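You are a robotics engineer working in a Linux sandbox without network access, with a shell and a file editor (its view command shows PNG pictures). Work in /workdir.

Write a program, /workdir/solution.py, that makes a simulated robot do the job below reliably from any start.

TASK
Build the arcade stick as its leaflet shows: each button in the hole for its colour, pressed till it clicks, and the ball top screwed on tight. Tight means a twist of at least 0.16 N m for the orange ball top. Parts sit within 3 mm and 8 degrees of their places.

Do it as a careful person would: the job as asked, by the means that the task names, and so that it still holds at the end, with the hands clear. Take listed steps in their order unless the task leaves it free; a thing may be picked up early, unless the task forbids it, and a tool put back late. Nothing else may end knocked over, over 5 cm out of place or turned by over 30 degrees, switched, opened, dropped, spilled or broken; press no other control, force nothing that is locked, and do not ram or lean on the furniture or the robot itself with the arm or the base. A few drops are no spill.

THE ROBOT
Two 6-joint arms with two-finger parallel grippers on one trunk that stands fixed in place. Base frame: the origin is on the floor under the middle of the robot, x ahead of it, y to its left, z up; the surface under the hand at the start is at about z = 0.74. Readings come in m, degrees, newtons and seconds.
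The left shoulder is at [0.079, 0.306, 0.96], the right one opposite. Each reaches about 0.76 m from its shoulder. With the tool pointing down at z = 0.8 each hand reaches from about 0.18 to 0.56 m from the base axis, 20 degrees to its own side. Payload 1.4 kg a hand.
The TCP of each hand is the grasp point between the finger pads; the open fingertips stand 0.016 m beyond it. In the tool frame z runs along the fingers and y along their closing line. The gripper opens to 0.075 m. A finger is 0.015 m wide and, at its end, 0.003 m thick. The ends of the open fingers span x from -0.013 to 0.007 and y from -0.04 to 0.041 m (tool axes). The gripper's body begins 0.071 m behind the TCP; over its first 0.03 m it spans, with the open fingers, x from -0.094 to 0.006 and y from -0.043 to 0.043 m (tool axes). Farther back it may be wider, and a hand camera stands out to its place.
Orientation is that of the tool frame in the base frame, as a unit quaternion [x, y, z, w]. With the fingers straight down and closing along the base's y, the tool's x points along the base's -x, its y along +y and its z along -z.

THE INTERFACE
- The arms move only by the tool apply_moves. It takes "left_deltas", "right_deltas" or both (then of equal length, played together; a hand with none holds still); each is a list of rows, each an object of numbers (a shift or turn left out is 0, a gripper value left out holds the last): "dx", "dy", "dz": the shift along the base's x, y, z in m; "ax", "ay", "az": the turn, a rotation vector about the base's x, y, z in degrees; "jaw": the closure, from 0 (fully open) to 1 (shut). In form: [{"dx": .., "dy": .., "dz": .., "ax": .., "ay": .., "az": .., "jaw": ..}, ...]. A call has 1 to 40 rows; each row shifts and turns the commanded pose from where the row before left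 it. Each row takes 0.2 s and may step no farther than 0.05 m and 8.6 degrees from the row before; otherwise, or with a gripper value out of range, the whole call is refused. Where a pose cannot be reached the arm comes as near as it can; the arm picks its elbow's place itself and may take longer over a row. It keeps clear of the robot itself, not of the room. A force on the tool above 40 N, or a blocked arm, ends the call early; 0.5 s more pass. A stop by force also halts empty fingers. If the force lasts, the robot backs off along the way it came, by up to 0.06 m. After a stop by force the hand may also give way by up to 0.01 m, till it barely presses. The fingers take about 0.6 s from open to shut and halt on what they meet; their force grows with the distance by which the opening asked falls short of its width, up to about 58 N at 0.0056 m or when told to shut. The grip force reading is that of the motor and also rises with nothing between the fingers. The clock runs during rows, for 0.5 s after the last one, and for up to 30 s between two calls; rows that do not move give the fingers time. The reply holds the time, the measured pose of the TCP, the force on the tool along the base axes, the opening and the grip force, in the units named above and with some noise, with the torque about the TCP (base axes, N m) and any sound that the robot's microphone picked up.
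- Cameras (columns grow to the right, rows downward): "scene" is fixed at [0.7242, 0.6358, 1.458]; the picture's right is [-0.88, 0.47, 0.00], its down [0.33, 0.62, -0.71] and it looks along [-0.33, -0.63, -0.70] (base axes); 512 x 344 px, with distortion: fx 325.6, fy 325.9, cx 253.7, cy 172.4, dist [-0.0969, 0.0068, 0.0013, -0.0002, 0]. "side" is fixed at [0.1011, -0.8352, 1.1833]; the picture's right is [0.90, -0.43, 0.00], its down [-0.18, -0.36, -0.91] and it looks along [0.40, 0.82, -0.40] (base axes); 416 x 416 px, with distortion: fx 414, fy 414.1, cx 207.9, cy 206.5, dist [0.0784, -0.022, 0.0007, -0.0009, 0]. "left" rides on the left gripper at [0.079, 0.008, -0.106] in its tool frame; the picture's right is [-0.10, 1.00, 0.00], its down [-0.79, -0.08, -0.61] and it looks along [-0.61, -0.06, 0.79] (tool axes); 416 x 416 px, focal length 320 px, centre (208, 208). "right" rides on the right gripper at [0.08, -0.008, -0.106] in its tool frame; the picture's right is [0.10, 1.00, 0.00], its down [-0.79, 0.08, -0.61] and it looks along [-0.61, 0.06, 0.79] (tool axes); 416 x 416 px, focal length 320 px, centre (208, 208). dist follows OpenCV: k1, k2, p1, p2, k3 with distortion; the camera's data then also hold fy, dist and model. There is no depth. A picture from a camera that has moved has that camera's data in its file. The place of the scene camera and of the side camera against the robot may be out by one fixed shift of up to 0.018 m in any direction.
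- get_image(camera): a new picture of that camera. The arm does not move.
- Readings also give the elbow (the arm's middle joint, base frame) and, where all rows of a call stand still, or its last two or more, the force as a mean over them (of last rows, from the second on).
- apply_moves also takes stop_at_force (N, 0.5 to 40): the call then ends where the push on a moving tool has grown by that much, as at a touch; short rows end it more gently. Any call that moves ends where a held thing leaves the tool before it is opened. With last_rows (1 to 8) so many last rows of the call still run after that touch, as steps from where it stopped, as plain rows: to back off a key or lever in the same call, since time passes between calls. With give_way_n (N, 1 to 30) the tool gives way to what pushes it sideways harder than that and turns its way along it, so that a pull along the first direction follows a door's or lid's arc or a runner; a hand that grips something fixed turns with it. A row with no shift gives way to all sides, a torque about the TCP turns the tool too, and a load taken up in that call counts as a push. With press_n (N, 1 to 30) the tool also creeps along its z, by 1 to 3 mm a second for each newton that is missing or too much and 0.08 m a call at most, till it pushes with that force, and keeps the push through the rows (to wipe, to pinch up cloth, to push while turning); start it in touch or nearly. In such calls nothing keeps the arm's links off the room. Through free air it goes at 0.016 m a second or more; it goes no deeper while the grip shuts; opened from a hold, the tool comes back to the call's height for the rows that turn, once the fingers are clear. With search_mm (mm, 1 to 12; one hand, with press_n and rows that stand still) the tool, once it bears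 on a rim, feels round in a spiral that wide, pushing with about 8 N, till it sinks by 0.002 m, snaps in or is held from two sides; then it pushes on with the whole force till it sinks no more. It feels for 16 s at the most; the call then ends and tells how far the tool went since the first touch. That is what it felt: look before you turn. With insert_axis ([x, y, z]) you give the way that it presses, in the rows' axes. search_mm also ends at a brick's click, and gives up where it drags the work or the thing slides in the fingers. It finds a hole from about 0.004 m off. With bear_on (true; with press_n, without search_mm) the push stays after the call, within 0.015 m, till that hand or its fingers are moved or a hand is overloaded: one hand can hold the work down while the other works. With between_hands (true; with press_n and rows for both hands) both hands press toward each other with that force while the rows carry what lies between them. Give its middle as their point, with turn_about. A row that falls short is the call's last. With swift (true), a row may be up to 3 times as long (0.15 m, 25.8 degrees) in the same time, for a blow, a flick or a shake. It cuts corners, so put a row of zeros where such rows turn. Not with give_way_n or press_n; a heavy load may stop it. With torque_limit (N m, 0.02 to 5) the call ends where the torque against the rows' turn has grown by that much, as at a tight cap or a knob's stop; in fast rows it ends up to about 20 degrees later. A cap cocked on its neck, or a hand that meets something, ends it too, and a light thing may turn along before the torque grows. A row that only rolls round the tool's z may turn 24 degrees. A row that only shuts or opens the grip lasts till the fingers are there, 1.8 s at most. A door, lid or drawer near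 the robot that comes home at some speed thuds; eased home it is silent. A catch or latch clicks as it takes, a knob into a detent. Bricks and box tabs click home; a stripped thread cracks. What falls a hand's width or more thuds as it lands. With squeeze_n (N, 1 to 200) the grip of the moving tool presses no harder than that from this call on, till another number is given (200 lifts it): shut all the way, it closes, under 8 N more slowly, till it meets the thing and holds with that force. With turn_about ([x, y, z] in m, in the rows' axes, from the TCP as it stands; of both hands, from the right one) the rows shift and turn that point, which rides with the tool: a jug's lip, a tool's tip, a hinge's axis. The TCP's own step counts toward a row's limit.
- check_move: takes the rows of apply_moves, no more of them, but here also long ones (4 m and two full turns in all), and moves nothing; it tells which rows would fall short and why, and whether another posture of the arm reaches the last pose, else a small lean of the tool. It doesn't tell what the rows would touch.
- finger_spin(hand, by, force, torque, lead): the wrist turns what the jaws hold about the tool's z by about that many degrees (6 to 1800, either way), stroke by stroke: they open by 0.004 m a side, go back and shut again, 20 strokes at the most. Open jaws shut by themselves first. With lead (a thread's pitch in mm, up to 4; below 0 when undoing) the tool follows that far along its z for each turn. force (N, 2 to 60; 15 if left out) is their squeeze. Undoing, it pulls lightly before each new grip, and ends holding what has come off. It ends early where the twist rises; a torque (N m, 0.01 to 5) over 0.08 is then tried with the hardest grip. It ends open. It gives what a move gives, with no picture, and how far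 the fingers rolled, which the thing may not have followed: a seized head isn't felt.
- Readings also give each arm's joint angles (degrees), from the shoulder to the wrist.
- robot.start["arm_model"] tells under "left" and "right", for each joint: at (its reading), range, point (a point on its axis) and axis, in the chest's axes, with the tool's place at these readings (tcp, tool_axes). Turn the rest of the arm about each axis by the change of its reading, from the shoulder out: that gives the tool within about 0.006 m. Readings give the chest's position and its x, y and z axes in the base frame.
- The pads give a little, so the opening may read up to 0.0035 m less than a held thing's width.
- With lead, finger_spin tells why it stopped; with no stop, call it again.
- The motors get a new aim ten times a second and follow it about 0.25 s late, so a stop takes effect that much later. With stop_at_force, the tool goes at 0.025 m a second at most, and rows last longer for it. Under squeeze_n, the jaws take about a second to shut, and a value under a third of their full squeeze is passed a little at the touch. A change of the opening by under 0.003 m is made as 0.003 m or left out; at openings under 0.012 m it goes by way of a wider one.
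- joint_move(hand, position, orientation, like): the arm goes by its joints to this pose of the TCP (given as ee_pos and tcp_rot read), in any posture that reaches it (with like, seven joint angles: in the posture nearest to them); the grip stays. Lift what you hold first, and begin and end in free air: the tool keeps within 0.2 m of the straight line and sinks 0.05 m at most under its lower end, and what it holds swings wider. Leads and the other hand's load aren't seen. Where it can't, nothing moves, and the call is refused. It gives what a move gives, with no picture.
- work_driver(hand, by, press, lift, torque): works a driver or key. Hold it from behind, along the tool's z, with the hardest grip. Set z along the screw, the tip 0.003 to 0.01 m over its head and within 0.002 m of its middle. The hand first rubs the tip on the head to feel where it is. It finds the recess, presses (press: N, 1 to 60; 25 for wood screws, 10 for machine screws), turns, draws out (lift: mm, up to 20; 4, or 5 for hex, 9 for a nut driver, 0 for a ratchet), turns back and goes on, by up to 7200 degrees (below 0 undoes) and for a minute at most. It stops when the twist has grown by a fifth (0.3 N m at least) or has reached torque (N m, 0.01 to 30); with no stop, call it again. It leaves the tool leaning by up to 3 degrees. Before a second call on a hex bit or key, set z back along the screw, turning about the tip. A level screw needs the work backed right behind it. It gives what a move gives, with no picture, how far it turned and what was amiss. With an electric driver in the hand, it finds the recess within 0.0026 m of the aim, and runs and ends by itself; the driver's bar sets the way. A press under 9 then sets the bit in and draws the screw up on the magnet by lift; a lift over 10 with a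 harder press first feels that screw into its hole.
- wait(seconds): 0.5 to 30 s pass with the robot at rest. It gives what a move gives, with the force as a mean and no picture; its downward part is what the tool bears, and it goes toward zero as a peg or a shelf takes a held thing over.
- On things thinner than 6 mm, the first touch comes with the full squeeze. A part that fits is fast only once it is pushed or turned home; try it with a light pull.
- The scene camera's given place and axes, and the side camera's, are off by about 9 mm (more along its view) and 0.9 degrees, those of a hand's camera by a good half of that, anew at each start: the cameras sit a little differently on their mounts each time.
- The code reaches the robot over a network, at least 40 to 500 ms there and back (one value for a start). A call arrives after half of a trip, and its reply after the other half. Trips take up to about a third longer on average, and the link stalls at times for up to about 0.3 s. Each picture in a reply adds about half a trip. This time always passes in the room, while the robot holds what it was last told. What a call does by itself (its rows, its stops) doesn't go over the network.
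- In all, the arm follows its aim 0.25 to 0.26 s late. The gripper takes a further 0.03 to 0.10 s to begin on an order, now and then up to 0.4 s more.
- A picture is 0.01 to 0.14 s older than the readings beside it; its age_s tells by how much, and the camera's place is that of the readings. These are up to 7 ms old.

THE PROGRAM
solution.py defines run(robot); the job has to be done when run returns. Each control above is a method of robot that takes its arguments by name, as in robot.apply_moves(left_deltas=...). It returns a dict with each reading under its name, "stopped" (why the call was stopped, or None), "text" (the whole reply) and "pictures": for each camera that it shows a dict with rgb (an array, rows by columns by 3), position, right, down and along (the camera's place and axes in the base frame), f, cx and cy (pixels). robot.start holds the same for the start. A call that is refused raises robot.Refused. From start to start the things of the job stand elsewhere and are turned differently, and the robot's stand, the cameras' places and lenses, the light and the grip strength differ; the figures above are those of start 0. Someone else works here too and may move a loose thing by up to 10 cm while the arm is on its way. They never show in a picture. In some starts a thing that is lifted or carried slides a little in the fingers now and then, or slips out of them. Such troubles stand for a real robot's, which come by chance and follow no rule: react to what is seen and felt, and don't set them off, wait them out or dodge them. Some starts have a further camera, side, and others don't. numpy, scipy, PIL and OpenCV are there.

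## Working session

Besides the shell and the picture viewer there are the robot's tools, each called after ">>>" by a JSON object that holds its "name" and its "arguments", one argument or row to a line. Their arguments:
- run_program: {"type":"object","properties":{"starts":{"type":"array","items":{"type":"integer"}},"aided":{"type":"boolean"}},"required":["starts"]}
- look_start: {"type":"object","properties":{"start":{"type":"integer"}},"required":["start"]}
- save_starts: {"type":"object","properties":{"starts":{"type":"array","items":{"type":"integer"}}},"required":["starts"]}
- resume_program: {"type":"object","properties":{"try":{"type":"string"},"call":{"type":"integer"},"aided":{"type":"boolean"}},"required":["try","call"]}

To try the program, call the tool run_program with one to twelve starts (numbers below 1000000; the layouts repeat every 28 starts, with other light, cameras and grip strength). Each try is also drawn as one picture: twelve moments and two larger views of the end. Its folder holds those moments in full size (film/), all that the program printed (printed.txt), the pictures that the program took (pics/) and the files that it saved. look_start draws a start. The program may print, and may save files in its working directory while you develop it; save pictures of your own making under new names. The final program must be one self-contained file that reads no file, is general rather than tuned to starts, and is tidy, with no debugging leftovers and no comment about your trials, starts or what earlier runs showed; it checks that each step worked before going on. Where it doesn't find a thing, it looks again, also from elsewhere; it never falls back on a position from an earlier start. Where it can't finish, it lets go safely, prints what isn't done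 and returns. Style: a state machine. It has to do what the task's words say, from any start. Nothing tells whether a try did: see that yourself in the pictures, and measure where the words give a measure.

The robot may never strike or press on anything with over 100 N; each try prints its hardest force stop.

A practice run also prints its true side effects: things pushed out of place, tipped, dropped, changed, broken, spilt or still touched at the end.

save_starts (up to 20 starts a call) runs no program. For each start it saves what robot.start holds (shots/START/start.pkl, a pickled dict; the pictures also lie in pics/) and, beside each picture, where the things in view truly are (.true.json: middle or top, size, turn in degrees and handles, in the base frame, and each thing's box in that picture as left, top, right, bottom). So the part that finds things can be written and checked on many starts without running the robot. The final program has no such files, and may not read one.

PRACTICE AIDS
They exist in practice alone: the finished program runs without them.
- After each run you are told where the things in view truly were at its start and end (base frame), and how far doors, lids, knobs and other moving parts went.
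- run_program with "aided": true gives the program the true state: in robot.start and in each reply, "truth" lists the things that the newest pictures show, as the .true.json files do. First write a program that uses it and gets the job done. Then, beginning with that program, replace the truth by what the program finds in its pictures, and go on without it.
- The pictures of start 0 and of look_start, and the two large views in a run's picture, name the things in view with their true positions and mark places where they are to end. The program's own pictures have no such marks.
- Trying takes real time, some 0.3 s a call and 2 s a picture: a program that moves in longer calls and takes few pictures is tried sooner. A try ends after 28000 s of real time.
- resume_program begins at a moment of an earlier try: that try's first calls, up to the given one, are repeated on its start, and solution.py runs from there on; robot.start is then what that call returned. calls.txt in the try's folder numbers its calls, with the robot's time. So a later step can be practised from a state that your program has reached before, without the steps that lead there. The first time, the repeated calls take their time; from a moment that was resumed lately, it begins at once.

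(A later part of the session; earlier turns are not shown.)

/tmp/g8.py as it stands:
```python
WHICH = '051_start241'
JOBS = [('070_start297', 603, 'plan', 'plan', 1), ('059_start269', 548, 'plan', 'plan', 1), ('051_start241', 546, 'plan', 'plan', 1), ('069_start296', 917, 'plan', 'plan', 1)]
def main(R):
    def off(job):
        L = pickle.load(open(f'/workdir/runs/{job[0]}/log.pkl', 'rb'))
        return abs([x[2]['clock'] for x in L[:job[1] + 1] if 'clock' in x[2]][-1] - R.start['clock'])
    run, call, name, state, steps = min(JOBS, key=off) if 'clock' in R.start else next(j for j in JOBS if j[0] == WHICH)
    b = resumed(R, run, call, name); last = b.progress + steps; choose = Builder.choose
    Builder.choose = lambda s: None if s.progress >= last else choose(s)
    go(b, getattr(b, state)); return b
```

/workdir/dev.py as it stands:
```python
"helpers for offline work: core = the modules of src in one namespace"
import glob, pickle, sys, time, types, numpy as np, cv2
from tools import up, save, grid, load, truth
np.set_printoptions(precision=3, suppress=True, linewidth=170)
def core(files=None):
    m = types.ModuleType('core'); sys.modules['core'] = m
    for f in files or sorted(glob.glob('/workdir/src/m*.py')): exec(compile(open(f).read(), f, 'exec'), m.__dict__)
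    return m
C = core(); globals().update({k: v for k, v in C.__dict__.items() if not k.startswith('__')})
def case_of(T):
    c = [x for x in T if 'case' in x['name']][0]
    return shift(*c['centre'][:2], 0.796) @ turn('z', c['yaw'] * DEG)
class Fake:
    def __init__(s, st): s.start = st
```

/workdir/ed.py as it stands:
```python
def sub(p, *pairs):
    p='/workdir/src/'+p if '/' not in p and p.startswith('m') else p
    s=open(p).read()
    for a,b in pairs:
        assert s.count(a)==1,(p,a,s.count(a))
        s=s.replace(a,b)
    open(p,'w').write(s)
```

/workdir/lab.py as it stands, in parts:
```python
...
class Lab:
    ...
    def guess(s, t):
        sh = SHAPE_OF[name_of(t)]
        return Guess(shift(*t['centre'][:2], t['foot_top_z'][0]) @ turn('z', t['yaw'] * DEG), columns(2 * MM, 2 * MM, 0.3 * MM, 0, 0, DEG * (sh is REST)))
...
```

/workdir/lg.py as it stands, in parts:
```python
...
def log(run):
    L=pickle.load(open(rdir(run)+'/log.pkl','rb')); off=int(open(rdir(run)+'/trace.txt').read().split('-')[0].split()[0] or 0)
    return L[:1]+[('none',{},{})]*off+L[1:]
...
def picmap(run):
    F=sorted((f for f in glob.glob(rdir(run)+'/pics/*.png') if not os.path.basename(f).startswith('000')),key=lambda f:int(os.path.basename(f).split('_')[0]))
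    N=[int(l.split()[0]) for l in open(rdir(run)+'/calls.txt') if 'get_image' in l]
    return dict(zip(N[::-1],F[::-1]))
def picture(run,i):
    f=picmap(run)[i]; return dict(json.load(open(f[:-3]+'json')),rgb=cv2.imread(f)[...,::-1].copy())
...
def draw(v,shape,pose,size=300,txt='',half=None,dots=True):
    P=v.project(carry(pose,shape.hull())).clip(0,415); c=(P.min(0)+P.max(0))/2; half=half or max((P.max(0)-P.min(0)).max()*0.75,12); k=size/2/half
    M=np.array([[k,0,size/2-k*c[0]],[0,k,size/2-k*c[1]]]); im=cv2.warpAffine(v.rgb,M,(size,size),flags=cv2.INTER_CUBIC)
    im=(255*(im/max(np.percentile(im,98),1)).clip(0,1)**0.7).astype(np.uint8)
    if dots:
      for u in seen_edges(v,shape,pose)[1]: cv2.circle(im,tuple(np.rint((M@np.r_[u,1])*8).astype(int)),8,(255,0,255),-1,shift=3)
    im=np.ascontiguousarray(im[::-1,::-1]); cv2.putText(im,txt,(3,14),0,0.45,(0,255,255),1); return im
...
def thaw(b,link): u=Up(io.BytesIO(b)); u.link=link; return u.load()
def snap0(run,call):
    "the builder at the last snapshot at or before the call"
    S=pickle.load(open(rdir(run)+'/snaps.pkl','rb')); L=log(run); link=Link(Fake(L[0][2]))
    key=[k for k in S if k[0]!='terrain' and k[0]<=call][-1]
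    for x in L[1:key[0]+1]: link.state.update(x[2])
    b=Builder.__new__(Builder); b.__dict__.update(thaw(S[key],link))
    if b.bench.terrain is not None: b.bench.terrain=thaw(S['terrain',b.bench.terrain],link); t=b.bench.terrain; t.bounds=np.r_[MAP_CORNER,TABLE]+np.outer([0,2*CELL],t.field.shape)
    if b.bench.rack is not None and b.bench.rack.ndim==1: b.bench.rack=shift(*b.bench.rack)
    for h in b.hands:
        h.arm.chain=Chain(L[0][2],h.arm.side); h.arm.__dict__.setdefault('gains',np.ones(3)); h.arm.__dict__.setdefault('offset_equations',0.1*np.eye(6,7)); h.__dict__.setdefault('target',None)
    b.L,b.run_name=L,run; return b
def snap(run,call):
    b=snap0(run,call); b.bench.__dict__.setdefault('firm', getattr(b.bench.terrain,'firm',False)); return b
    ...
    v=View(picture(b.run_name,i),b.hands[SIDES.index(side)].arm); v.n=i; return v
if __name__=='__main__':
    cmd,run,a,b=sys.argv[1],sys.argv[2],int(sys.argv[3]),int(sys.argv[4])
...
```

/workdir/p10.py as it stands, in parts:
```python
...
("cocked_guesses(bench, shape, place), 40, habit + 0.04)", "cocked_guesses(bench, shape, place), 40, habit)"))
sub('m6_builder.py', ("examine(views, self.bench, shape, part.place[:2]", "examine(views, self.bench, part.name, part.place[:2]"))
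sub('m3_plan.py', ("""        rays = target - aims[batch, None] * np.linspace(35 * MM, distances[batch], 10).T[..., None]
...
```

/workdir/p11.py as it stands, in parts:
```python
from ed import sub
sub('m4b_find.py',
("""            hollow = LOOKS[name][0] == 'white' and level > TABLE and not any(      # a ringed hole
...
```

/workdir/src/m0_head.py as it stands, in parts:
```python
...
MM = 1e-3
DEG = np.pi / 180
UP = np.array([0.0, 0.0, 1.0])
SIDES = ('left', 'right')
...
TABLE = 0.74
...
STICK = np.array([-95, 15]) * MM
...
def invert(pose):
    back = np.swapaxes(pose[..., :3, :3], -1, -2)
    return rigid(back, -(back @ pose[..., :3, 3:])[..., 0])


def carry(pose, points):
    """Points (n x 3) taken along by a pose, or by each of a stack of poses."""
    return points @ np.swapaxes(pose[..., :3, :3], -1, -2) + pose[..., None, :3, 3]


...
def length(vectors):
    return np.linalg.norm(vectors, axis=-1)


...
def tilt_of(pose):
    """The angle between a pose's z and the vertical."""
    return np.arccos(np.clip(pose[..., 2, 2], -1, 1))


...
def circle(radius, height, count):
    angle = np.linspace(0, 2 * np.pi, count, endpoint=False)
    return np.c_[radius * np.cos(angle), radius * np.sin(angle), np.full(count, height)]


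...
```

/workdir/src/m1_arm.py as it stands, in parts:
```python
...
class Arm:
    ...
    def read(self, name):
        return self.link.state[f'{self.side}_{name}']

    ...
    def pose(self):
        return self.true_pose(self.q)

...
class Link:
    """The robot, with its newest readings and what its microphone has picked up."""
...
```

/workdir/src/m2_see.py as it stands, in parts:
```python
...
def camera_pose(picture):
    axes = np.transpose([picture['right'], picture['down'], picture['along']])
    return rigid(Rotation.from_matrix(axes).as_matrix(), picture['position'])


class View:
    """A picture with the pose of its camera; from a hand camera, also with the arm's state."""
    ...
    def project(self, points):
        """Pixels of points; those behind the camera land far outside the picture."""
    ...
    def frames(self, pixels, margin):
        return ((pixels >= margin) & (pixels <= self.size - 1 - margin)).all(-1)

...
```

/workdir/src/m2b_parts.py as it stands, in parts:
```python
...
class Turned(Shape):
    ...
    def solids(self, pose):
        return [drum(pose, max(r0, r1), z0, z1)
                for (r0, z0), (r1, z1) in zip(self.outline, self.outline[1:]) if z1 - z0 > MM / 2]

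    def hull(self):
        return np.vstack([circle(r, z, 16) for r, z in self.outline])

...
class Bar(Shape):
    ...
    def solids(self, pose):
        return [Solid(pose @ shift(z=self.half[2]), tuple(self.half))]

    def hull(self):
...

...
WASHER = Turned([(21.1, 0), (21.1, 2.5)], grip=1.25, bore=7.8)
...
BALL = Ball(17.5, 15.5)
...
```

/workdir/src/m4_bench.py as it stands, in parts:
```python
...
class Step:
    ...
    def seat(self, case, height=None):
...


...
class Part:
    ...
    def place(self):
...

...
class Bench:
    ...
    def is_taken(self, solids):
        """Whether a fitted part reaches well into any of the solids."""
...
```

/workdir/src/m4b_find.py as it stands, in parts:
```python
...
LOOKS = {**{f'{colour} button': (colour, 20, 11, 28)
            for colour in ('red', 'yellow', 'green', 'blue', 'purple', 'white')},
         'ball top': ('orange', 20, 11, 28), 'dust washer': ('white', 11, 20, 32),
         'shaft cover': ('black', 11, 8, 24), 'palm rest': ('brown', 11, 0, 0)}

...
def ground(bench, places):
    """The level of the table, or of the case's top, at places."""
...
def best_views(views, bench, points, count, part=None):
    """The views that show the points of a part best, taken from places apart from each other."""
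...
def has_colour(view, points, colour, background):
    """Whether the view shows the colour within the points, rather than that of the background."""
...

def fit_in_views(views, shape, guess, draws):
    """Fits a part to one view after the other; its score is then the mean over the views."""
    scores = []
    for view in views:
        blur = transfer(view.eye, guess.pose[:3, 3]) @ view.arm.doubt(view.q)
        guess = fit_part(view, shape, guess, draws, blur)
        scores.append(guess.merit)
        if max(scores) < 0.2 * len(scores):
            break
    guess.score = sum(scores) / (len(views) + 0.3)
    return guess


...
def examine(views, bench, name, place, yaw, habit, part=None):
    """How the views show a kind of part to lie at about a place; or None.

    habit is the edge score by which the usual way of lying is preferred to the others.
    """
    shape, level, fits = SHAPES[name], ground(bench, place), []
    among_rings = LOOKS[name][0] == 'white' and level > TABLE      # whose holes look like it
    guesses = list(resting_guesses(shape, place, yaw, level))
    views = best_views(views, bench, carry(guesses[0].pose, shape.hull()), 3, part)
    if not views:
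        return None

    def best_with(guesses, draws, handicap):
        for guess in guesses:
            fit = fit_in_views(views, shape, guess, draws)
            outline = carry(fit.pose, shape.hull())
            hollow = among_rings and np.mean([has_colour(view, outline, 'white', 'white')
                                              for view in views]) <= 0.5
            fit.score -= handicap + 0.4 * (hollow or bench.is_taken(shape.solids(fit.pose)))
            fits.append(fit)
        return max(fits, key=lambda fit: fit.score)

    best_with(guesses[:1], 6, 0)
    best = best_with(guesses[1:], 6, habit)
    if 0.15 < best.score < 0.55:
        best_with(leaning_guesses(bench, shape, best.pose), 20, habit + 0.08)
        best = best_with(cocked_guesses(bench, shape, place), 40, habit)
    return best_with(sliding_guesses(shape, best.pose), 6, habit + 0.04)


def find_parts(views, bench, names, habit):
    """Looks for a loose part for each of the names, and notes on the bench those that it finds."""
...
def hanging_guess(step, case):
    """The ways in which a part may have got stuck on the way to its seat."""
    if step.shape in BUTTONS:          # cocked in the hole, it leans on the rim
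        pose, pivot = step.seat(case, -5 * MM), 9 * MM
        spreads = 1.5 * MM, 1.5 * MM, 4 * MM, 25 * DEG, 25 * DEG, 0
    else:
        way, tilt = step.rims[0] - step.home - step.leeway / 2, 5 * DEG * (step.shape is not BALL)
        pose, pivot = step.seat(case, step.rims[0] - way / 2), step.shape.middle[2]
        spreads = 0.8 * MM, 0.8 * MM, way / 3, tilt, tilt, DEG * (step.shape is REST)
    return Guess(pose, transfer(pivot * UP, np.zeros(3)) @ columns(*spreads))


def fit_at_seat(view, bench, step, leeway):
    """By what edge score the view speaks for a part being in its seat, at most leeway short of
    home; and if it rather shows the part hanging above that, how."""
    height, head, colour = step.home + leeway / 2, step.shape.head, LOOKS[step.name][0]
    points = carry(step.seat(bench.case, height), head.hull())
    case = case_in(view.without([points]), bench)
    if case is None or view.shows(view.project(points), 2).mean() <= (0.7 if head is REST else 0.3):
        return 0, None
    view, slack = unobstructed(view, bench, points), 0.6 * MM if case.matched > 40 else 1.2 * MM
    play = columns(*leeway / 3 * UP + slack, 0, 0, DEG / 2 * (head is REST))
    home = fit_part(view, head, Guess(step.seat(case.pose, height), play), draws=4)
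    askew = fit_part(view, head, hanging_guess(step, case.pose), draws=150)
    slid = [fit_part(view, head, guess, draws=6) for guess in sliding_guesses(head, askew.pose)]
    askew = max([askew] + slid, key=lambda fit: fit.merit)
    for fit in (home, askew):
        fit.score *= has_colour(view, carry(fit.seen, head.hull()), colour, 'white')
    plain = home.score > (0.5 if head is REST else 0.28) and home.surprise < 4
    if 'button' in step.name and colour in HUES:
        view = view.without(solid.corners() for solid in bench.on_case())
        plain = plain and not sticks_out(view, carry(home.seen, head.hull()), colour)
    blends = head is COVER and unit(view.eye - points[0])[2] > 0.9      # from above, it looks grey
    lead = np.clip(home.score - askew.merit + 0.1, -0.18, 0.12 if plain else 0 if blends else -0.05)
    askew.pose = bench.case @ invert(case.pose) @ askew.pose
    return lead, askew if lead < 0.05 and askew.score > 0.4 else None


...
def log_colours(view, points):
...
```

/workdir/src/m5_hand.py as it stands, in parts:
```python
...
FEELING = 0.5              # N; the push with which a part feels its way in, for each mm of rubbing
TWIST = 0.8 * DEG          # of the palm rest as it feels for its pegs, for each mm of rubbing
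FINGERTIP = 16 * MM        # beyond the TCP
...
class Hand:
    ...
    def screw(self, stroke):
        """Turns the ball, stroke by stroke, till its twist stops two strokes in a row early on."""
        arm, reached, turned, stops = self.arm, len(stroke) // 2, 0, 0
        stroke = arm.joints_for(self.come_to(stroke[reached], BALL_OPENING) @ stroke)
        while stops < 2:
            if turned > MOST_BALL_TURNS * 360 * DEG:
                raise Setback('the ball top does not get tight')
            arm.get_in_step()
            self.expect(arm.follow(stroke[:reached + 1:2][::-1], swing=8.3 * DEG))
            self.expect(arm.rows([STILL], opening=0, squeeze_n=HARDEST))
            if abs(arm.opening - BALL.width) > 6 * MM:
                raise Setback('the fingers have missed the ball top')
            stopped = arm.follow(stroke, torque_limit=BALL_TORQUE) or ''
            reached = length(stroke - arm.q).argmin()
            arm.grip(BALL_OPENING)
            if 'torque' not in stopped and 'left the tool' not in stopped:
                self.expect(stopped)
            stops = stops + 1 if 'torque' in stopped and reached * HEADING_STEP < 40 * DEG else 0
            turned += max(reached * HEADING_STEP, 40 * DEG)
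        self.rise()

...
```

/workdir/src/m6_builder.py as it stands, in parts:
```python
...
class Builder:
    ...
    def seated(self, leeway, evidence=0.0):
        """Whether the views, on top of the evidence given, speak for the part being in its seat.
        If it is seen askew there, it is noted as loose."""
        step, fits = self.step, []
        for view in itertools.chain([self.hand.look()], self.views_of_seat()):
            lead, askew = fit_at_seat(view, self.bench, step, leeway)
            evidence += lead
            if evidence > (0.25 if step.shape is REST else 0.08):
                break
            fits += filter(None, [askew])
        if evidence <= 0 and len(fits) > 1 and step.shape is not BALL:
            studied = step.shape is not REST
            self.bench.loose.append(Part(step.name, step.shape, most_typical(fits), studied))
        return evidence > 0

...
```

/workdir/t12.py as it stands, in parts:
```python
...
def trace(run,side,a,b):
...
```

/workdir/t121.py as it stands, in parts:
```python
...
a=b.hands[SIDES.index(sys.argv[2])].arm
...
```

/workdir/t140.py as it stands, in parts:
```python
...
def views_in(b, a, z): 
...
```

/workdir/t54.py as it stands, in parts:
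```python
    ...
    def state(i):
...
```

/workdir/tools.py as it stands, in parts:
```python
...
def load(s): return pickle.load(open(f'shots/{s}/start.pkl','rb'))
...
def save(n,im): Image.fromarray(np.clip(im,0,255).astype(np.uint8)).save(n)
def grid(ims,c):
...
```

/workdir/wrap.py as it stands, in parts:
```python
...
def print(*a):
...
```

```bash
cd /workdir && cat >> lg.py <<'E'
def free_view(b,run,i,opening=0.075):
    "a view from an untraced run, with the arms of a snapshot of the same start"
    p=picture(run,i); side='left' if 'left' in os.path.basename(picmap(run)[i]) else 'right'; arm=b.hands[SIDES.index(side)].arm
    t=camera_pose(p)@invert(arm.given_mount)
    b.link.state.update({side+'_ee_pos':t[:3,3],side+'_tcp_rot':Rotation.from_matrix(t[:3,:3]).as_quat(),side+'_gripper_width':opening})
    v=View(p,arm); v.n=i; return v
E
python3 - <<'E'
s=open('/workdir/lg.py').read()
i=s.index("if __name__=='__main__':"); j=s.index("def free_view")
open('/workdir/lg.py','w').write(s[:i]+s[j:]+s[i:j])
E
cat > t160.py <<'E'
from lg import *
run='074_start313'; b=snap('075_start313',447); bench=b.bench; bench.loose=[p for p in bench.loose if p.shape is not WASHER]
step=b.step; print(step.name)
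ims=[]
for i in (447,449,451,453,461,463,465,467):
    v=free_view(b,run,i,0.054 if i==447 else 0.075); t0=time.time()
    lead,askew=fit_at_seat(v,bench,step,0)
    print(i,'lead %.2f'%lead, askew and ('score %.2f'%askew.score, (invert(bench.case)@askew.pose)[:3,3]*1e3-np.r_[STICK,0]*1e3,askew.pose[:3,2]),'%.1fs'%(time.time()-t0))
    if askew: ims.append(draw(v,WASHER,askew.seen,260,str(i)))
if ims: save('v/a.png',grid(ims,4))
V=[free_view(b,run,i) for i in (469,471,473,475)]
find_parts(V,bench,['dust washer'],0.04); p=bench.loose[-1]; print(p.name,p.place,p.guess.score,tilt_of(p.guess.pose)/DEG)
if p.shape is WASHER:
    V=[free_view(b,run,i) for i in (478,480)]
    f=examine(V,bench,p.name,p.place[:2],0,0.04,p); print(f.score,f.pose[:3,3],tilt_of(f.pose)/DEG)
    save('v/b.png',grid([draw(v,WASHER,f.pose,300) for v in V],2))
E
OMP_NUM_THREADS=1 python3 t160.py; cat t148.py
```

```text
dust washer
447 lead -0.18 ('score 0.76', array([ 0.67 ,  1.24 , 22.657]), array([-0.088,  0.185,  0.979])) 0.2s
449 lead -0.05 None 0.5s
451 lead -0.05 None 0.6s
453 lead -0.05 None 0.5s
461 lead -0.05 None 0.4s
463 lead -0.05 None 0.6s
465 lead -0.05 None 0.7s
467 lead -0.05 None 0.8s
dust washer [ 0.659 -0.534  0.762] 0.4811375714332419 32.74993873531636
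0.3891192173590524 [ 0.649 -0.526  0.754] 0.0
"examine on the data set: score of the true candidate, and of the best false one"
from t140 import *
import multiprocessing as mp
def one(x):
    run, a, z, name = x
    try: b = snap(run, a); bench = b.bench; V = [v for v in views_in(b, a, z)]
    except Exception as e: return x, 'skip ' + str(e)[:40]
    shape = SHAPES[name]; V = V[-4:]
    T = {tuple(np.round(t['centre'], 2)): t for y in b.L[a:z + 1] for t in (y[2].get('truth') or []) if name_of(t) == name}.values()
    known = [q.place for q in bench.loose] + [s.seat(bench.case)[:3, 3] for s in bench.fitted if s.name == name]
    T = [t for t in T if all(length((t['centre'] - k)[:2]) > 0.008 for k in known)]
    true, false, t0 = (0, 0, 0), 0, time.time()
    for place, yaw in likely_places(V, bench, [name])[name][:5]:
        if any(length(place - q.place[:2]) < 0.022 for q in bench.loose): continue
        f = examine(V, bench, name, place, yaw, 0.04)
        if f is None: continue
        mid = carry(f.pose, shape.height / 2 * UP[None])[0]
        t = min(T, key=lambda t: length(t['centre'] - mid), default=None)
        if t and length(t['centre'] - mid) < 0.03:
            dt = abs(tilt_of(f.pose) / DEG - t['tilt']); dt = 0 if shape is BALL else min(dt, abs(180 - tilt_of(f.pose) / DEG - t['tilt'])) if shape.reversible else dt
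            true = max(true, (f.score, length(t['centre'] - mid) * 1e3, dt))
        else: false = max(false, f.score)
    return x, (true, false, time.time() - t0, [(t['centre'][2], t['tilt']) for t in T])
if __name__ == '__main__':
    D = pickle.load(open('t147.pkl', 'rb'))
    with mp.Pool(2) as p: R = p.map(one, D, 1)
    pickle.dump(R, open(sys.argv[1], 'wb'))
    old = dict(pickle.load(open(sys.argv[2], 'rb'))) if len(sys.argv) > 2 else {}
    ok = lambda r: r[0][0] > max(0.38, r[1]) and r[0][1] < 5 and r[0][2] < 10
    for x, r in R:
        if isinstance(r, str): print(x, r); continue
        if old and ok(r) == ok(old[x]) and abs(r[1] - old[x][1]) < 0.06 or not old and ok(r): continue
        print(x[0], x[1], x[3], '%.2f err %.1f/%.0f' % r[0], 'false %.2f' % r[1], '%.0fs' % r[2], r[3], ('| was %.2f err %.1f/%.0f' % old[x][0] + ' false %.2f' % old[x][1]) if old else '')
    G = [r for x, r in R if not isinstance(r, str)]
    print('ok', sum(map(ok, G)), 'of', len(G), 'mean true %.3f false %.3f time %.1f' % (np.mean([r[0][0] for r in G if r[0][0]]), np.mean([r[1] for r in G]), np.mean([r[2] for r in G])))
```

```bash
cd /workdir && cat > t161.py <<'E'
from lg import *
import multiprocessing as mp
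def name_of(t):
    n = t['name']
    return n.replace('small ', '').replace('arcade ', '') if 'button' in n else next((k for k in ('shaft cover', 'dust washer', 'ball top', 'palm rest') if k in n), None)
def one(d):
    run=os.path.basename(d); out=[]
    try:
        S=pickle.load(open(d+'/snaps.pkl','rb')); L=log(run); link=Link(Fake(L[0][2]))
        ends={int(l.split()[0].split('-')[1]) for l in open(d+'/trace.txt') if ' study ' in l and 'SETBACK' not in l}
        for k in S:
            if k[1]=='plan' and k[0] in ends:
                p=thaw(S[k],link)['part']; T=[t for x in L[max(k[0]-6,0):k[0]+1] for t in (x[2].get('truth') or []) if name_of(t)==p.name]
                mid=carry(p.guess.pose,p.shape.height/2*UP[None])[0]
                if T: out.append((p.name.split()[-1],p.guess.score,min(length(t['centre']-mid) for t in T),tilt_of(p.guess.pose)/DEG,run,k[0],mid[2]))
    except Exception as e: pass
    return out
if __name__=='__main__':
    with mp.Pool(2) as P: R=sum(P.map(one,sorted(glob.glob('runs/0[4-7]*_start*'))),[])
    for n in set(r[0] for r in R):
        A=sorted((r for r in R if r[0]==n),key=lambda r:r[1]); print(n,len(A),np.percentile([r[1] for r in A if r[2]<0.015],[0,1,5,25,50]))
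        for r in A[:7]+[r for r in A[7:] if r[2]>0.015]: print('   %.2f err %.0f tilt %.0f'%(r[1],r[2]*1e3,r[3]),r[4],r[5],'z %.3f'%r[6])
E
OMP_NUM_THREADS=1 timeout 570 python3 t161.py
```

```text
top 196 [0.541 0.581 0.615 0.653 0.712]
   0.54 err 5 tilt 145 062_start288 2026 z 0.757
   0.55 err 3 tilt 144 062_start288 1971 z 0.757
   0.58 err 4 tilt 0 044_start147 476 z 0.756
   0.59 err 2 tilt 0 060_start274 507 z 0.756
   0.59 err 2 tilt 0 051_start222 434 z 0.756
   0.59 err 1 tilt 0 048_start176 458 z 0.756
   0.60 err 3 tilt 0 069_start295 586 z 0.756
washer 138 [0.452 0.581 0.633 0.673 0.708]
   0.45 err 3 tilt 0 045_start152 405 z 0.755
   0.57 err 5 tilt 0 069_start296 647 z 0.743
   0.61 err 1 tilt 0 062_start288 1896 z 0.797
   0.61 err 7 tilt 0 069_start296 591 z 0.742
   0.62 err 7 tilt 0 069_start292 490 z 0.742
   0.63 err 2 tilt 0 051_start244 383 z 0.755
   0.63 err 2 tilt 0 069_start293 578 z 0.755
rest 197 [0.368 0.395 0.454 0.592 0.665]
   0.35 err 25 tilt 8 059_start266 782 z 0.807
   0.36 err 472 tilt 180 060_start277 728 z 0.805
   0.37 err 7 tilt 1 068_start282 1805 z 0.805
   0.38 err 4 tilt 0 060_start278 560 z 0.805
   0.39 err 469 tilt 180 060_start277 700 z 0.804
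   0.40 err 3 tilt 6 059_start265 1016 z 0.810
   0.40 err 4 tilt 2 060_start276 663 z 0.809
   0.42 err 460 tilt 172 059_start265 799 z 0.752
   0.42 err 34 tilt 0 069_start296 1059 z 0.749
   0.42 err 465 tilt 180 059_start265 950 z 0.749
   0.45 err 472 tilt 180 059_start265 975 z 0.748
   0.46 err 672 tilt 180 069_start296 1170 z 0.749
   0.48 err 628 tilt 180 069_start296 1187 z 0.749
   0.49 err 660 tilt 180 069_start296 1153 z 0.749
   0.49 err 17 tilt 0 062_start282 1615 z 0.804
   0.57 err 17 tilt 0 059_start267 513 z 0.748
   0.68 err 46 tilt 0 059_start266 517 z 0.749
   0.71 err 20 tilt 0 059_start268 540 z 0.749
   0.72 err 47 tilt 0 059_start269 548 z 0.749
   0.74 err 72 tilt 0 059_start270 543 z 0.748
   0.75 err 75 tilt 0 059_start265 612 z 0.749
cover 142 [0.353 0.367 0.443 0.587 0.663]
   0.35 err 6 tilt 90 062_start281 986 z 0.747
   0.37 err 2 tilt 0 069_start293 550 z 0.812
   0.37 err 2 tilt 0 050_start222 844 z 0.756
   0.37 err 7 tilt 90 062_start281 527 z 0.747
   0.37 err 2 tilt 90 059_start266 353 z 0.747
   0.38 err 6 tilt 90 062_start281 672 z 0.747
   0.39 err 3 tilt 90 051_start238 449 z 0.747
button 70 [0.351 0.353 0.358 0.406 0.475]
   0.35 err 5 tilt 82 062_start281 382 z 0.756
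   0.35 err 5 tilt 82 069_start289 941 z 0.756
   0.35 err 7 tilt 180 069_start294 587 z 0.756
   0.36 err 1 tilt 82 069_start289 896 z 0.756
   0.36 err 2 tilt 82 062_start287 308 z 0.756
   0.36 err 5 tilt 52 067_start288 278 z 0.805
   0.37 err 147 tilt 0 062_start285 942 z 0.812
   0.38 err 45 tilt 36 069_start289 625 z 0.804
   0.42 err 52 tilt 0 062_start288 1509 z 0.812
   0.42 err 22 tilt 180 062_start288 1335 z 0.812
   0.52 err 22 tilt 180 069_start289 914 z 0.812
   0.57 err 47 tilt 24 069_start289 529 z 0.800
```

```bash
cd /workdir && cat > t162.py <<'E'
from lg import *
import itertools
run='074_start313'; b=snap('075_start313',447); bench=b.bench; bench.loose=[p for p in bench.loose if p.shape is not WASHER]
V={i:free_view(b,run,i,0.075 if i<482 else 0.054) for i in (478,480,482,499,516)}
for pair in itertools.combinations(V,2):
    out=[]
    for place in ((0.649,-0.526),(0.659,-0.534),(0.655,-0.55),(0.655,-0.58)):
        f=examine([V[i] for i in pair],bench,'dust washer',np.array(place),0,0.04)
        out.append('%.2f/%.0f'%(f.score,tilt_of(f.pose)/DEG) if f else None)
    print(pair,out)
E
OMP_NUM_THREADS=1 python3 t162.py
cat > t163.py <<'E'
from t148 import *
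if __name__=='__main__':
    D=[x for x in pickle.load(open('t147.pkl','rb')) if x[3]=='dust washer']
    for x in D:
        x,r=one(x); print(x[:2], r if isinstance(r,str) else ('%.2f err %.1f/%.0f'%r[0],'false %.2f'%r[1],r[3]))
E
OMP_NUM_THREADS=1 timeout 400 python3 t163.py
```

```text
(478, 480) ['0.40/45', '0.39/0', '0.32/38', '0.36/43']
(478, 482) ['0.33/0', '0.33/0', '0.43/43', '0.35/33']
(478, 499) ['0.32/39', '0.35/41', '0.39/41', '0.44/42']
(478, 516) ['0.31/0', '0.32/0', '0.31/0', '0.33/32']
(480, 482) ['0.41/33', '0.40/33', '0.41/33', '0.49/32']
(480, 499) ['0.37/41', '0.39/39', '0.43/39', '0.47/42']
(480, 516) ['0.42/27', '0.42/28', '0.44/31', '0.44/32']
(482, 499) ['0.26/0', '0.25/0', '0.39/33', '0.51/41']
(482, 516) ['0.35/32', '0.34/32', '0.39/32', '0.44/32']
(499, 516) ['0.37/32', '0.39/32', '0.27/0', '0.38/32']
('062_start282', 1212) ('0.60 err 3.2/0', 'false 0.00', [(0.753, 16)])
('062_start286', 573) ('0.72 err 1.6/0', 'false 0.10', [(0.741, 0)])
('062_start286', 616) ('0.70 err 1.7/0', 'false 0.15', [(0.741, 0)])
('062_start288', 1715) ('0.00 err 0.0/0', 'false 0.05', [(0.797, 0)])
('062_start288', 1877) ('0.67 err 0.6/0', 'false 0.12', [(0.797, 0)])
```

```bash
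cd /workdir && python3 - <<'E'
from ed import sub
sub('m4b_find.py',
("""def fit_in_views(views, shape, guess, draws):""",
'''def shows_bore(view, washer):
    """Whether the view shows a washer's face to be whiter than what lies behind its bore."""
    rings = [carry(washer, circle(radius * MM, WASHER.middle[2], 24)) for radius in (5.5, 14)]
    bore, face = np.median(log_colours(view, np.array(rings))[..., 2], 1)
    return face > bore + 0.15


def looks_white(views, bench, shape, pose):
    """Whether a white part that has been fitted is no printed ring, nor the end of a plate."""
    if shape is WASHER:
        return np.mean([shows_bore(view, pose) for view in views]) >= 0.5
    return ground(bench, pose[:2, 3]) == TABLE or np.mean([
        has_colour(view, carry(pose, shape.hull()), 'white', 'white') for view in views]) > 0.5


def fit_in_views(views, shape, guess, draws):'''),
("""    among_rings = LOOKS[name][0] == 'white' and level > TABLE      # whose holes look like it
""",""),
("""            outline = carry(fit.pose, shape.hull())
            hollow = among_rings and np.mean([has_colour(view, outline, 'white', 'white')
                                              for view in views]) <= 0.5
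            fit.score -= handicap + 0.4 * (hollow or bench.is_taken(shape.solids(fit.pose)))
""","""            sham = LOOKS[name][0] == 'white' and not looks_white(views, bench, shape, fit.pose)
            fit.score -= handicap + 0.4 * (sham or bench.is_taken(shape.solids(fit.pose)))
"""))
E
OMP_NUM_THREADS=1 python3 t162.py; OMP_NUM_THREADS=1 timeout 400 python3 t163.py; cat t145.py; sed -n 1,30p t140.py
```

```text
(478, 480) ['-0.00/0', '-0.01/0', '-0.16/0', '-0.05/0']
(478, 482) ['-0.07/0', '-0.07/0', '-0.18/0', '-0.12/0']
(478, 499) ['-0.08/0', '-0.09/0', '-0.10/0', '-0.09/0']
(478, 516) ['0.30/32', '-0.08/0', '-0.09/0', '-0.14/0']
(480, 482) ['-0.04/0', '-0.05/0', '-0.15/0', '-0.07/0']
(480, 499) ['-0.06/0', '-0.07/0', '-0.08/0', '-0.05/0']
(480, 516) ['0.34/28', '-0.06/0', '-0.07/0', '0.13/0']
(482, 499) ['-0.14/0', '-0.15/0', '0.12/0', '-0.13/0']
(482, 516) ['0.15/0', '-0.13/0', '-0.15/0', '-0.15/0']
(499, 516) ['0.19/17', '-0.12/0', '-0.13/0', '-0.12/0']
('062_start282', 1212) ('0.60 err 3.2/0', 'false 0.07', [(0.753, 16)])
('062_start286', 573) ('0.72 err 1.6/0', 'false 0.00', [(0.741, 0)])
('062_start286', 616) ('0.70 err 1.7/0', 'false 0.00', [(0.741, 0)])
('062_start288', 1715) ('0.00 err 0.0/0', 'false 0.00', [(0.797, 0)])
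('062_start288', 1877) ('0.67 err 0.6/0', 'false 0.00', [(0.797, 0)])
"find_parts on logged views: t145 RUN a z name habit"
from t140 import *
run, a, z, name = sys.argv[1], int(sys.argv[2]), int(sys.argv[3]), sys.argv[4]
b = snap(run, z); V = views_in(b, a, z); shape = SHAPES[name]
b.bench.loose = [q for q in b.bench.loose if q.name != name]; t0 = time.time()
find_parts(V, b.bench, [name] * b.bench.missing().count(name), float(sys.argv[5]))
print(run, a, '%.0fs' % (time.time() - t0), [(carry(q.guess.pose, 16.5 * MM * UP[None]).round(3), round(tilt_of(q.guess.pose) / DEG), round(q.guess.score, 2)) for q in b.bench.loose if q.name == name], [(t['centre'], t['tilt']) for t in truths(b, z).values() if name_of(t) == name])
"why is a part not found in a survey: t140 RUN a b name"
from lg import *
def name_of(t):
    n = t['name']
    return n.replace('small ', '').replace('arcade ', '') if 'button' in n else next((k for k in ('shaft cover', 'dust washer', 'ball top', 'palm rest') if k in n), None)
def views_in(b, a, z): 
    return [view_at(b, i) for i in range(a, z + 1) if b.L[i][0] == 'get_image' and b.L[i][1]['camera'] in SIDES]
def truths(b, z):
    T = {}
    for x in b.L[:z + 1][::-1]:
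        got = x[2].get('truth') or []
        for t in got:
            T.setdefault(t.get('id', t['name']), t)
    return T
if __name__ == '__main__':
    run, a, z, name = sys.argv[1], int(sys.argv[2]), int(sys.argv[3]), sys.argv[4]
    b = snap(run, z); V = views_in(b, a, z)
    t = [t for t in truths(b, z).values() if name_of(t) == name]; print(t)
    if len(sys.argv) > 5: p = np.array(eval(sys.argv[5]))
    else: p = np.array(t[0]['centre'])
    b.bench.loose = [q for q in b.bench.loose if q.name != name]
    pl = likely_places(V, b.bench, [name])[name]
    print([(np.round(x, 3).tolist(), round(length(x - p[:2]) * 1e3)) for x, _ in pl])
    col, h, inner, outer = LOOKS[name]
    maps, seen = colour_maps(V, b.bench, h * MM, [col, 'wood'])
    near = length(MAP_POINTS - p[:2]) < 12 * MM
    print('like', maps[col][near].max(), 'votes', spot_votes(maps[col], inner * MM, outer * MM, col in HUES)[near].max() if inner else '')
    f = examine(V, b.bench, SHAPES[name], p[:2], 0, 0.1); print('examine', f and (f.score, tilt_of(f.pose) / DEG, f.pose[:3, 3]))
    ims = []
    for v in sorted((v for v in V if in_sight(v, p[None], b.bench)[0]), key=lambda v: length(v.eye - p))[:14]:
```

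```bash
cd /workdir && cat > t164.py <<'E'
from t140 import *
import multiprocessing as mp
def margin(view,washer):
    rings = [carry(washer, circle(radius * MM, WASHER.middle[2], 24)) for radius in (5.5, 14)]
    bore, face = np.median(log_colours(view, np.array(rings))[..., 2], 1); return face-bore
def one(d):
    run=os.path.basename(d)
    try:
        S=pickle.load(open(d+'/snaps.pkl','rb')); z=min(k[0] for k in S if k[1]=='choose')
        if z>140: return None
        b=snap(run,z); p=[p for p in b.bench.loose if p.shape is WASHER]
        if not p: return None
        p=p[0]; V=best_views(views_in(b,1,z),b.bench,carry(p.guess.pose,WASHER.hull()),3,p)
        m=[margin(v,p.guess.pose) for v in V]
        lines=open(d+'/trace.txt').read().split('=== dust washer')
        m2=[]
        if len(lines)>1:
            l=[x for x in lines[1].split('\n') if ' study ' in x]
            if l and 'SETBACK' not in l[0]:
                a,z=map(int,l[0].split()[0].split('-')); b=snap(run,z)
                m2=[margin(v,b.part.guess.pose) for v in views_in(b,a,z)]
        return run,np.round(m,2),np.round(m2,2),[round(length(v.eye-p.place),2) for v in V]
    except Exception as e: return None
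if __name__=='__main__':
    D=[d for d in sorted(glob.glob('runs/0[5-7]*_start*')) if os.path.exists(d+'/snaps.pkl')][-90:]
    with mp.Pool(2) as P: R=[r for r in P.map(one,D,1) if r]
    R.sort(key=lambda r:np.median(r[1]) if len(r[1]) else 9)
    print(len(R))
    for r in R[:8]: print(*r)
    R.sort(key=lambda r:np.max(r[2]) if len(r[2]) else 9)
    for r in R[:5]: print(*r)
E
OMP_NUM_THREADS=1 timeout 570 python3 t164.py
```

```text
76
051_start240 [1.55 0.07 0.28] [0.11 1.93 0.93] [np.float64(0.4), np.float64(0.57), np.float64(0.76)]
069_start296 [1.22 0.29 0.32] [-0.41  1.71  1.75] [np.float64(0.41), np.float64(0.57), np.float64(0.76)]
052_start253 [0.96 0.36 0.32] [0.   1.85 1.51] [np.float64(0.41), np.float64(0.63), np.float64(0.52)]
059_start267 [1.4  0.52 0.34] [0.   2.09 1.41] [np.float64(0.34), np.float64(0.64), np.float64(0.65)]
070_start305 [0.63 0.65 2.27] [-0.01  1.39  1.24] [np.float64(0.55), np.float64(0.75), np.float64(0.45)]
052_start249 [0.73 1.72 0.61] [0.04 1.34 0.89] [np.float64(0.47), np.float64(0.45), np.float64(0.61)]
059_start265 [0.86 0.38 0.8 ] [0.38 1.1  0.82] [np.float64(0.46), np.float64(0.46), np.float64(0.5)]
060_start277 [1.   0.62] [-0.    1.38  0.78] [np.float64(0.45), np.float64(0.61)]
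060_start273 [1.68 2.15 1.27] [0.06 0.93 0.8 ] [np.float64(0.34), np.float64(0.42), np.float64(0.43)]
059_start265 [0.86 0.38 0.8 ] [0.38 1.1  0.82] [np.float64(0.46), np.float64(0.46), np.float64(0.5)]
052_start249 [0.73 1.72 0.61] [0.04 1.34 0.89] [np.float64(0.47), np.float64(0.45), np.float64(0.61)]
052_start245 [1.36 2.05 1.14] [0.13 1.05 1.36] [np.float64(0.34), np.float64(0.42), np.float64(0.43)]
060_start277 [1.   0.62] [-0.    1.38  0.78] [np.float64(0.45), np.float64(0.61)]
```

```bash
cd /workdir && python3 - <<'E'
from ed import sub
sub('m4b_find.py',
("""        spreads = 1.5 * MM, 1.5 * MM, 4 * MM, 25 * DEG, 25 * DEG, 0
    else:
""","""        spreads = 1.5 * MM, 1.5 * MM, 4 * MM, 25 * DEG, 25 * DEG, 0
    elif step.shape is WASHER:         # it lies or hangs on the cover's top
        pose, pivot = step.seat(case, step.rims[0] - MM), MM
        spreads = 2 * MM, 2 * MM, 1.5 * MM, 25 * DEG, 25 * DEG, 0
    else:
"""))
E
OMP_NUM_THREADS=1 python3 t160.py
```

```text
dust washer
447 lead -0.18 ('score 0.90', array([-0.154,  1.704, 28.994]), array([ 0.687, -0.233,  0.688])) 0.2s
449 lead -0.18 ('score 0.77', array([ 1.189, -0.279, 30.641]), array([ 0.113, -0.706,  0.699])) 0.2s
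451 lead -0.05 None 0.2s
453 lead -0.18 ('score 0.64', array([-1.534,  1.414, 27.755]), array([ 0.688, -0.213,  0.693])) 0.2s
461 lead -0.18 ('score 0.63', array([-0.018, -0.996, 30.189]), array([0.613, 0.301, 0.73 ])) 0.2s
463 lead -0.18 ('score 0.48', array([ 1.78 ,  1.203, 30.737]), array([ 0.694, -0.094,  0.714])) 0.2s
465 lead -0.18 ('score 0.60', array([ 0.058,  1.35 , 31.181]), array([ 0.781, -0.205,  0.59 ])) 0.2s
467 lead -0.18 ('score 0.79', array([ 0.019,  1.426, 27.352]), array([ 0.662, -0.2  ,  0.722])) 0.2s
palm rest [0.595 0.345 0.749] 0.6940834792363664 0.0
```

View /workdir/v/a.png

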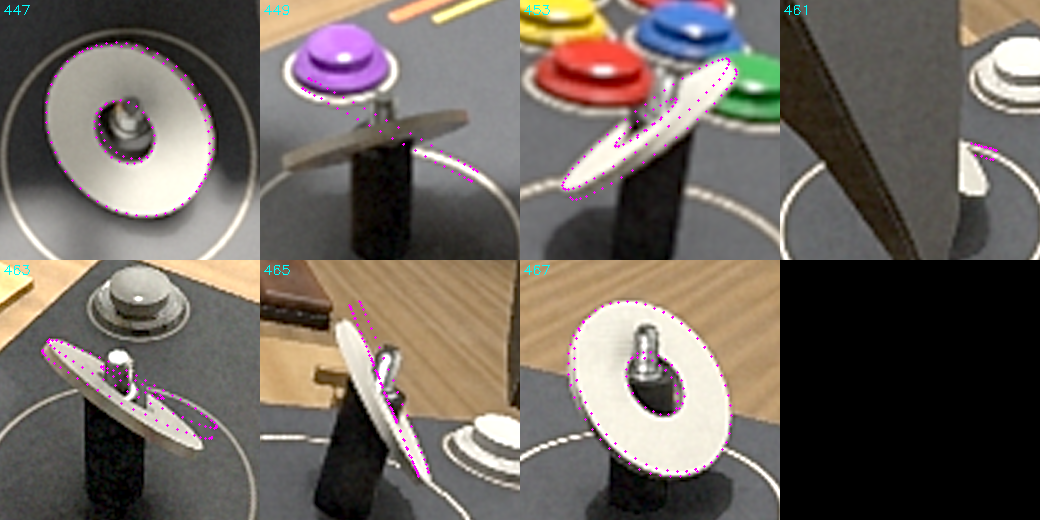

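```bash
cd /workdir && python3 - <<'E'
from ed import sub
sub('m4b_find.py',
("""        fit.score *= has_colour(view, carry(fit.seen, head.hull()), colour, 'white')
""","""        fit.score *= has_colour(view, carry(fit.seen, head.hull()), colour, 'white')
        fit.score *= head is not WASHER or shows_bore(view, fit.seen)
"""))
sub('m6_builder.py',
("""        if evidence <= 0 and len(fits) > 1 and step.shape is not BALL:
""","""        if evidence <= 0 and sum(fit.score for fit in fits) > 0.78 and step.shape is not BALL:
"""))
E
OMP_NUM_THREADS=1 python3 t160.py
cat > t165.py <<'E'
from t140 import *
import multiprocessing as mp
def one(d):
    run=os.path.basename(d)
    try:
        lines=open(d+'/trace.txt').read().split('=== dust washer')
        if len(lines)<2: return None
        l=[x for x in lines[-1].split('=== ball')[0].split('\n') if ' inspect ' in x]
        if not l or 'SETBACK' in l[-1]: return None
        a,z=map(int,l[-1].split()[0].split('-')); b=snap(run,a); step=b.step
        if step.shape is not WASHER: b.bench.fitted=b.bench.fitted[:11]; step=b.step
        b.bench.loose=[p for p in b.bench.loose if p.shape is not WASHER]
        out=[round(float(fit_at_seat(v,b.bench,step,0)[0]),2) for v in views_in(b,a+1,z)]
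        # views from the ball's step show the washer at home from other sides
        V=[v for v in views_in(b,z+1,z+22) if v.frames(v.project(step.seat(b.bench.case)[:3,3]),30) and length(v.eye-step.seat(b.bench.case)[:3,3])<0.35][:3]
        return run,out,[round(float(fit_at_seat(v,b.bench,step,0)[0]),2) for v in V]
    except Exception as e: return run,[],str(e)
if __name__=='__main__':
    D=[d for d in sorted(glob.glob('runs/0[5-7]*_start*')) if os.path.exists(d+'/snaps.pkl')][-100:]
    with mp.Pool(2) as P: R=[r for r in P.map(one,D,1) if r]
    print(len(R))
    for r in R:
        if not r[1] or min(r[1])<0.1 or (r[2] and min(r[2])<0.05): print(*r)
    print(sum(len(r[2]) for r in R))
E
OMP_NUM_THREADS=1 timeout 500 python3 t165.py; cat g8.py; cat rs.sh; cat g4.py
```

```text
dust washer
447 lead -0.18 ('score 0.90', array([-0.154,  1.704, 28.994]), array([ 0.687, -0.233,  0.688])) 0.2s
449 lead -0.18 ('score 0.77', array([ 1.189, -0.279, 30.641]), array([ 0.113, -0.706,  0.699])) 0.2s
451 lead -0.05 None 0.2s
453 lead -0.05 None 0.2s
461 lead -0.05 None 0.2s
463 lead -0.18 ('score 0.48', array([ 1.78 ,  1.203, 30.737]), array([ 0.694, -0.094,  0.714])) 0.2s
465 lead -0.05 None 0.2s
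467 lead -0.18 ('score 0.79', array([ 0.019,  1.426, 27.352]), array([ 0.662, -0.2  ,  0.722])) 0.2s
palm rest [0.595 0.345 0.749] 0.6940834792363664 0.0
83
050_start227 [0.12] [0.0, 0.0]
050_start229 [0.12] [0.0]
051_start237 [0.12] [-0.05]
051_start238 [0.12] [0.0, 0.0]
052_start245 [0.12] [-0.05, 0.12]
052_start248 [0.12] [0.0, 0.12]
052_start255 [0.12] [0.0]
059_start265 [0.12] [-0.18]
059_start266 [0.12] [0.0, 0.0]
060_start273 [0.12] [-0.05]
061_start271 [0.12] [0.0, 0.12]
065_start281 [0.12] [0.0, 0.12, 0.12]
069_start293 [0.12] [-0.05]
069_start294 [0.12] [0.0, 0.0]
070_start300 [0.12] [-0.05]
075_start313 [0.12] [0.0]
69
JOBS = [('070_start297', 603, 'plan', 'plan', 1), ('059_start269', 548, 'plan', 'plan', 1), ('051_start241', 546, 'plan', 'plan', 1), ('069_start296', 917, 'plan', 'plan', 1)]
def main(R):
    def off(job):
        L = pickle.load(open(f'/workdir/runs/{job[0]}/log.pkl', 'rb'))
        return abs([x[2]['clock'] for x in L[:job[1] + 1] if 'clock' in x[2]][-1] - R.start['clock'])
    run, call, name, state, steps = min(JOBS, key=off) if 'clock' in R.start else next(j for j in JOBS if j[0] == WHICH)
    b = resumed(R, run, call, name); last = b.progress + steps; choose = Builder.choose
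    Builder.choose = lambda s: None if s.progress >= last else choose(s)
    go(b, getattr(b, state)); return b
cd /workdir; (echo "WHICH = '$1'"; cat g8.py) > /tmp/g8.py; sh gb.sh /tmp/g8.py
def main(R):
    rng = np.random.default_rng(int(abs(R.start['left_ee_pos'][0] * 1e4) + abs(R.start['right_ee_pos'][1] * 1e7)))
    plan = set(rng.choice(10, NB, replace=False).tolist()) | {k for k in range(10, 14) if rng.random() < PK[k - 10]}
    b = Builder(R); call = b.link.call
    def chaos(name, **k):
        key = next((x for x in k if x.endswith('_deltas')), None)
        if key and STATE == 'bring' and b.hand.part and b.progress in plan and len(k[key]) > 5:
            plan.discard(b.progress); rows = k[key]; n = int(rng.integers(1, min(len(rows) - 2, 18)))
            rows = [dict(r) for r in rows[:n + 3]]; rows[n]['jaw'] = 1 - (b.hand.part.shape.width + 0.008) / 0.075
            call(name, **{key: rows}); r = dict(call(name, **{key: [{'jaw': 1.0}]}))
            _print('DROP', b.step.name, R.n(), np.round(r[key[:-7] + '_ee_pos'], 2)); r['stopped'] = 'dropped'
            return r
        return call(name, **k)
    b.link.call = chaos
    b.run(); return b
NB, PK = 2, (0.7, 0.7, 0.6, 0.8)
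```

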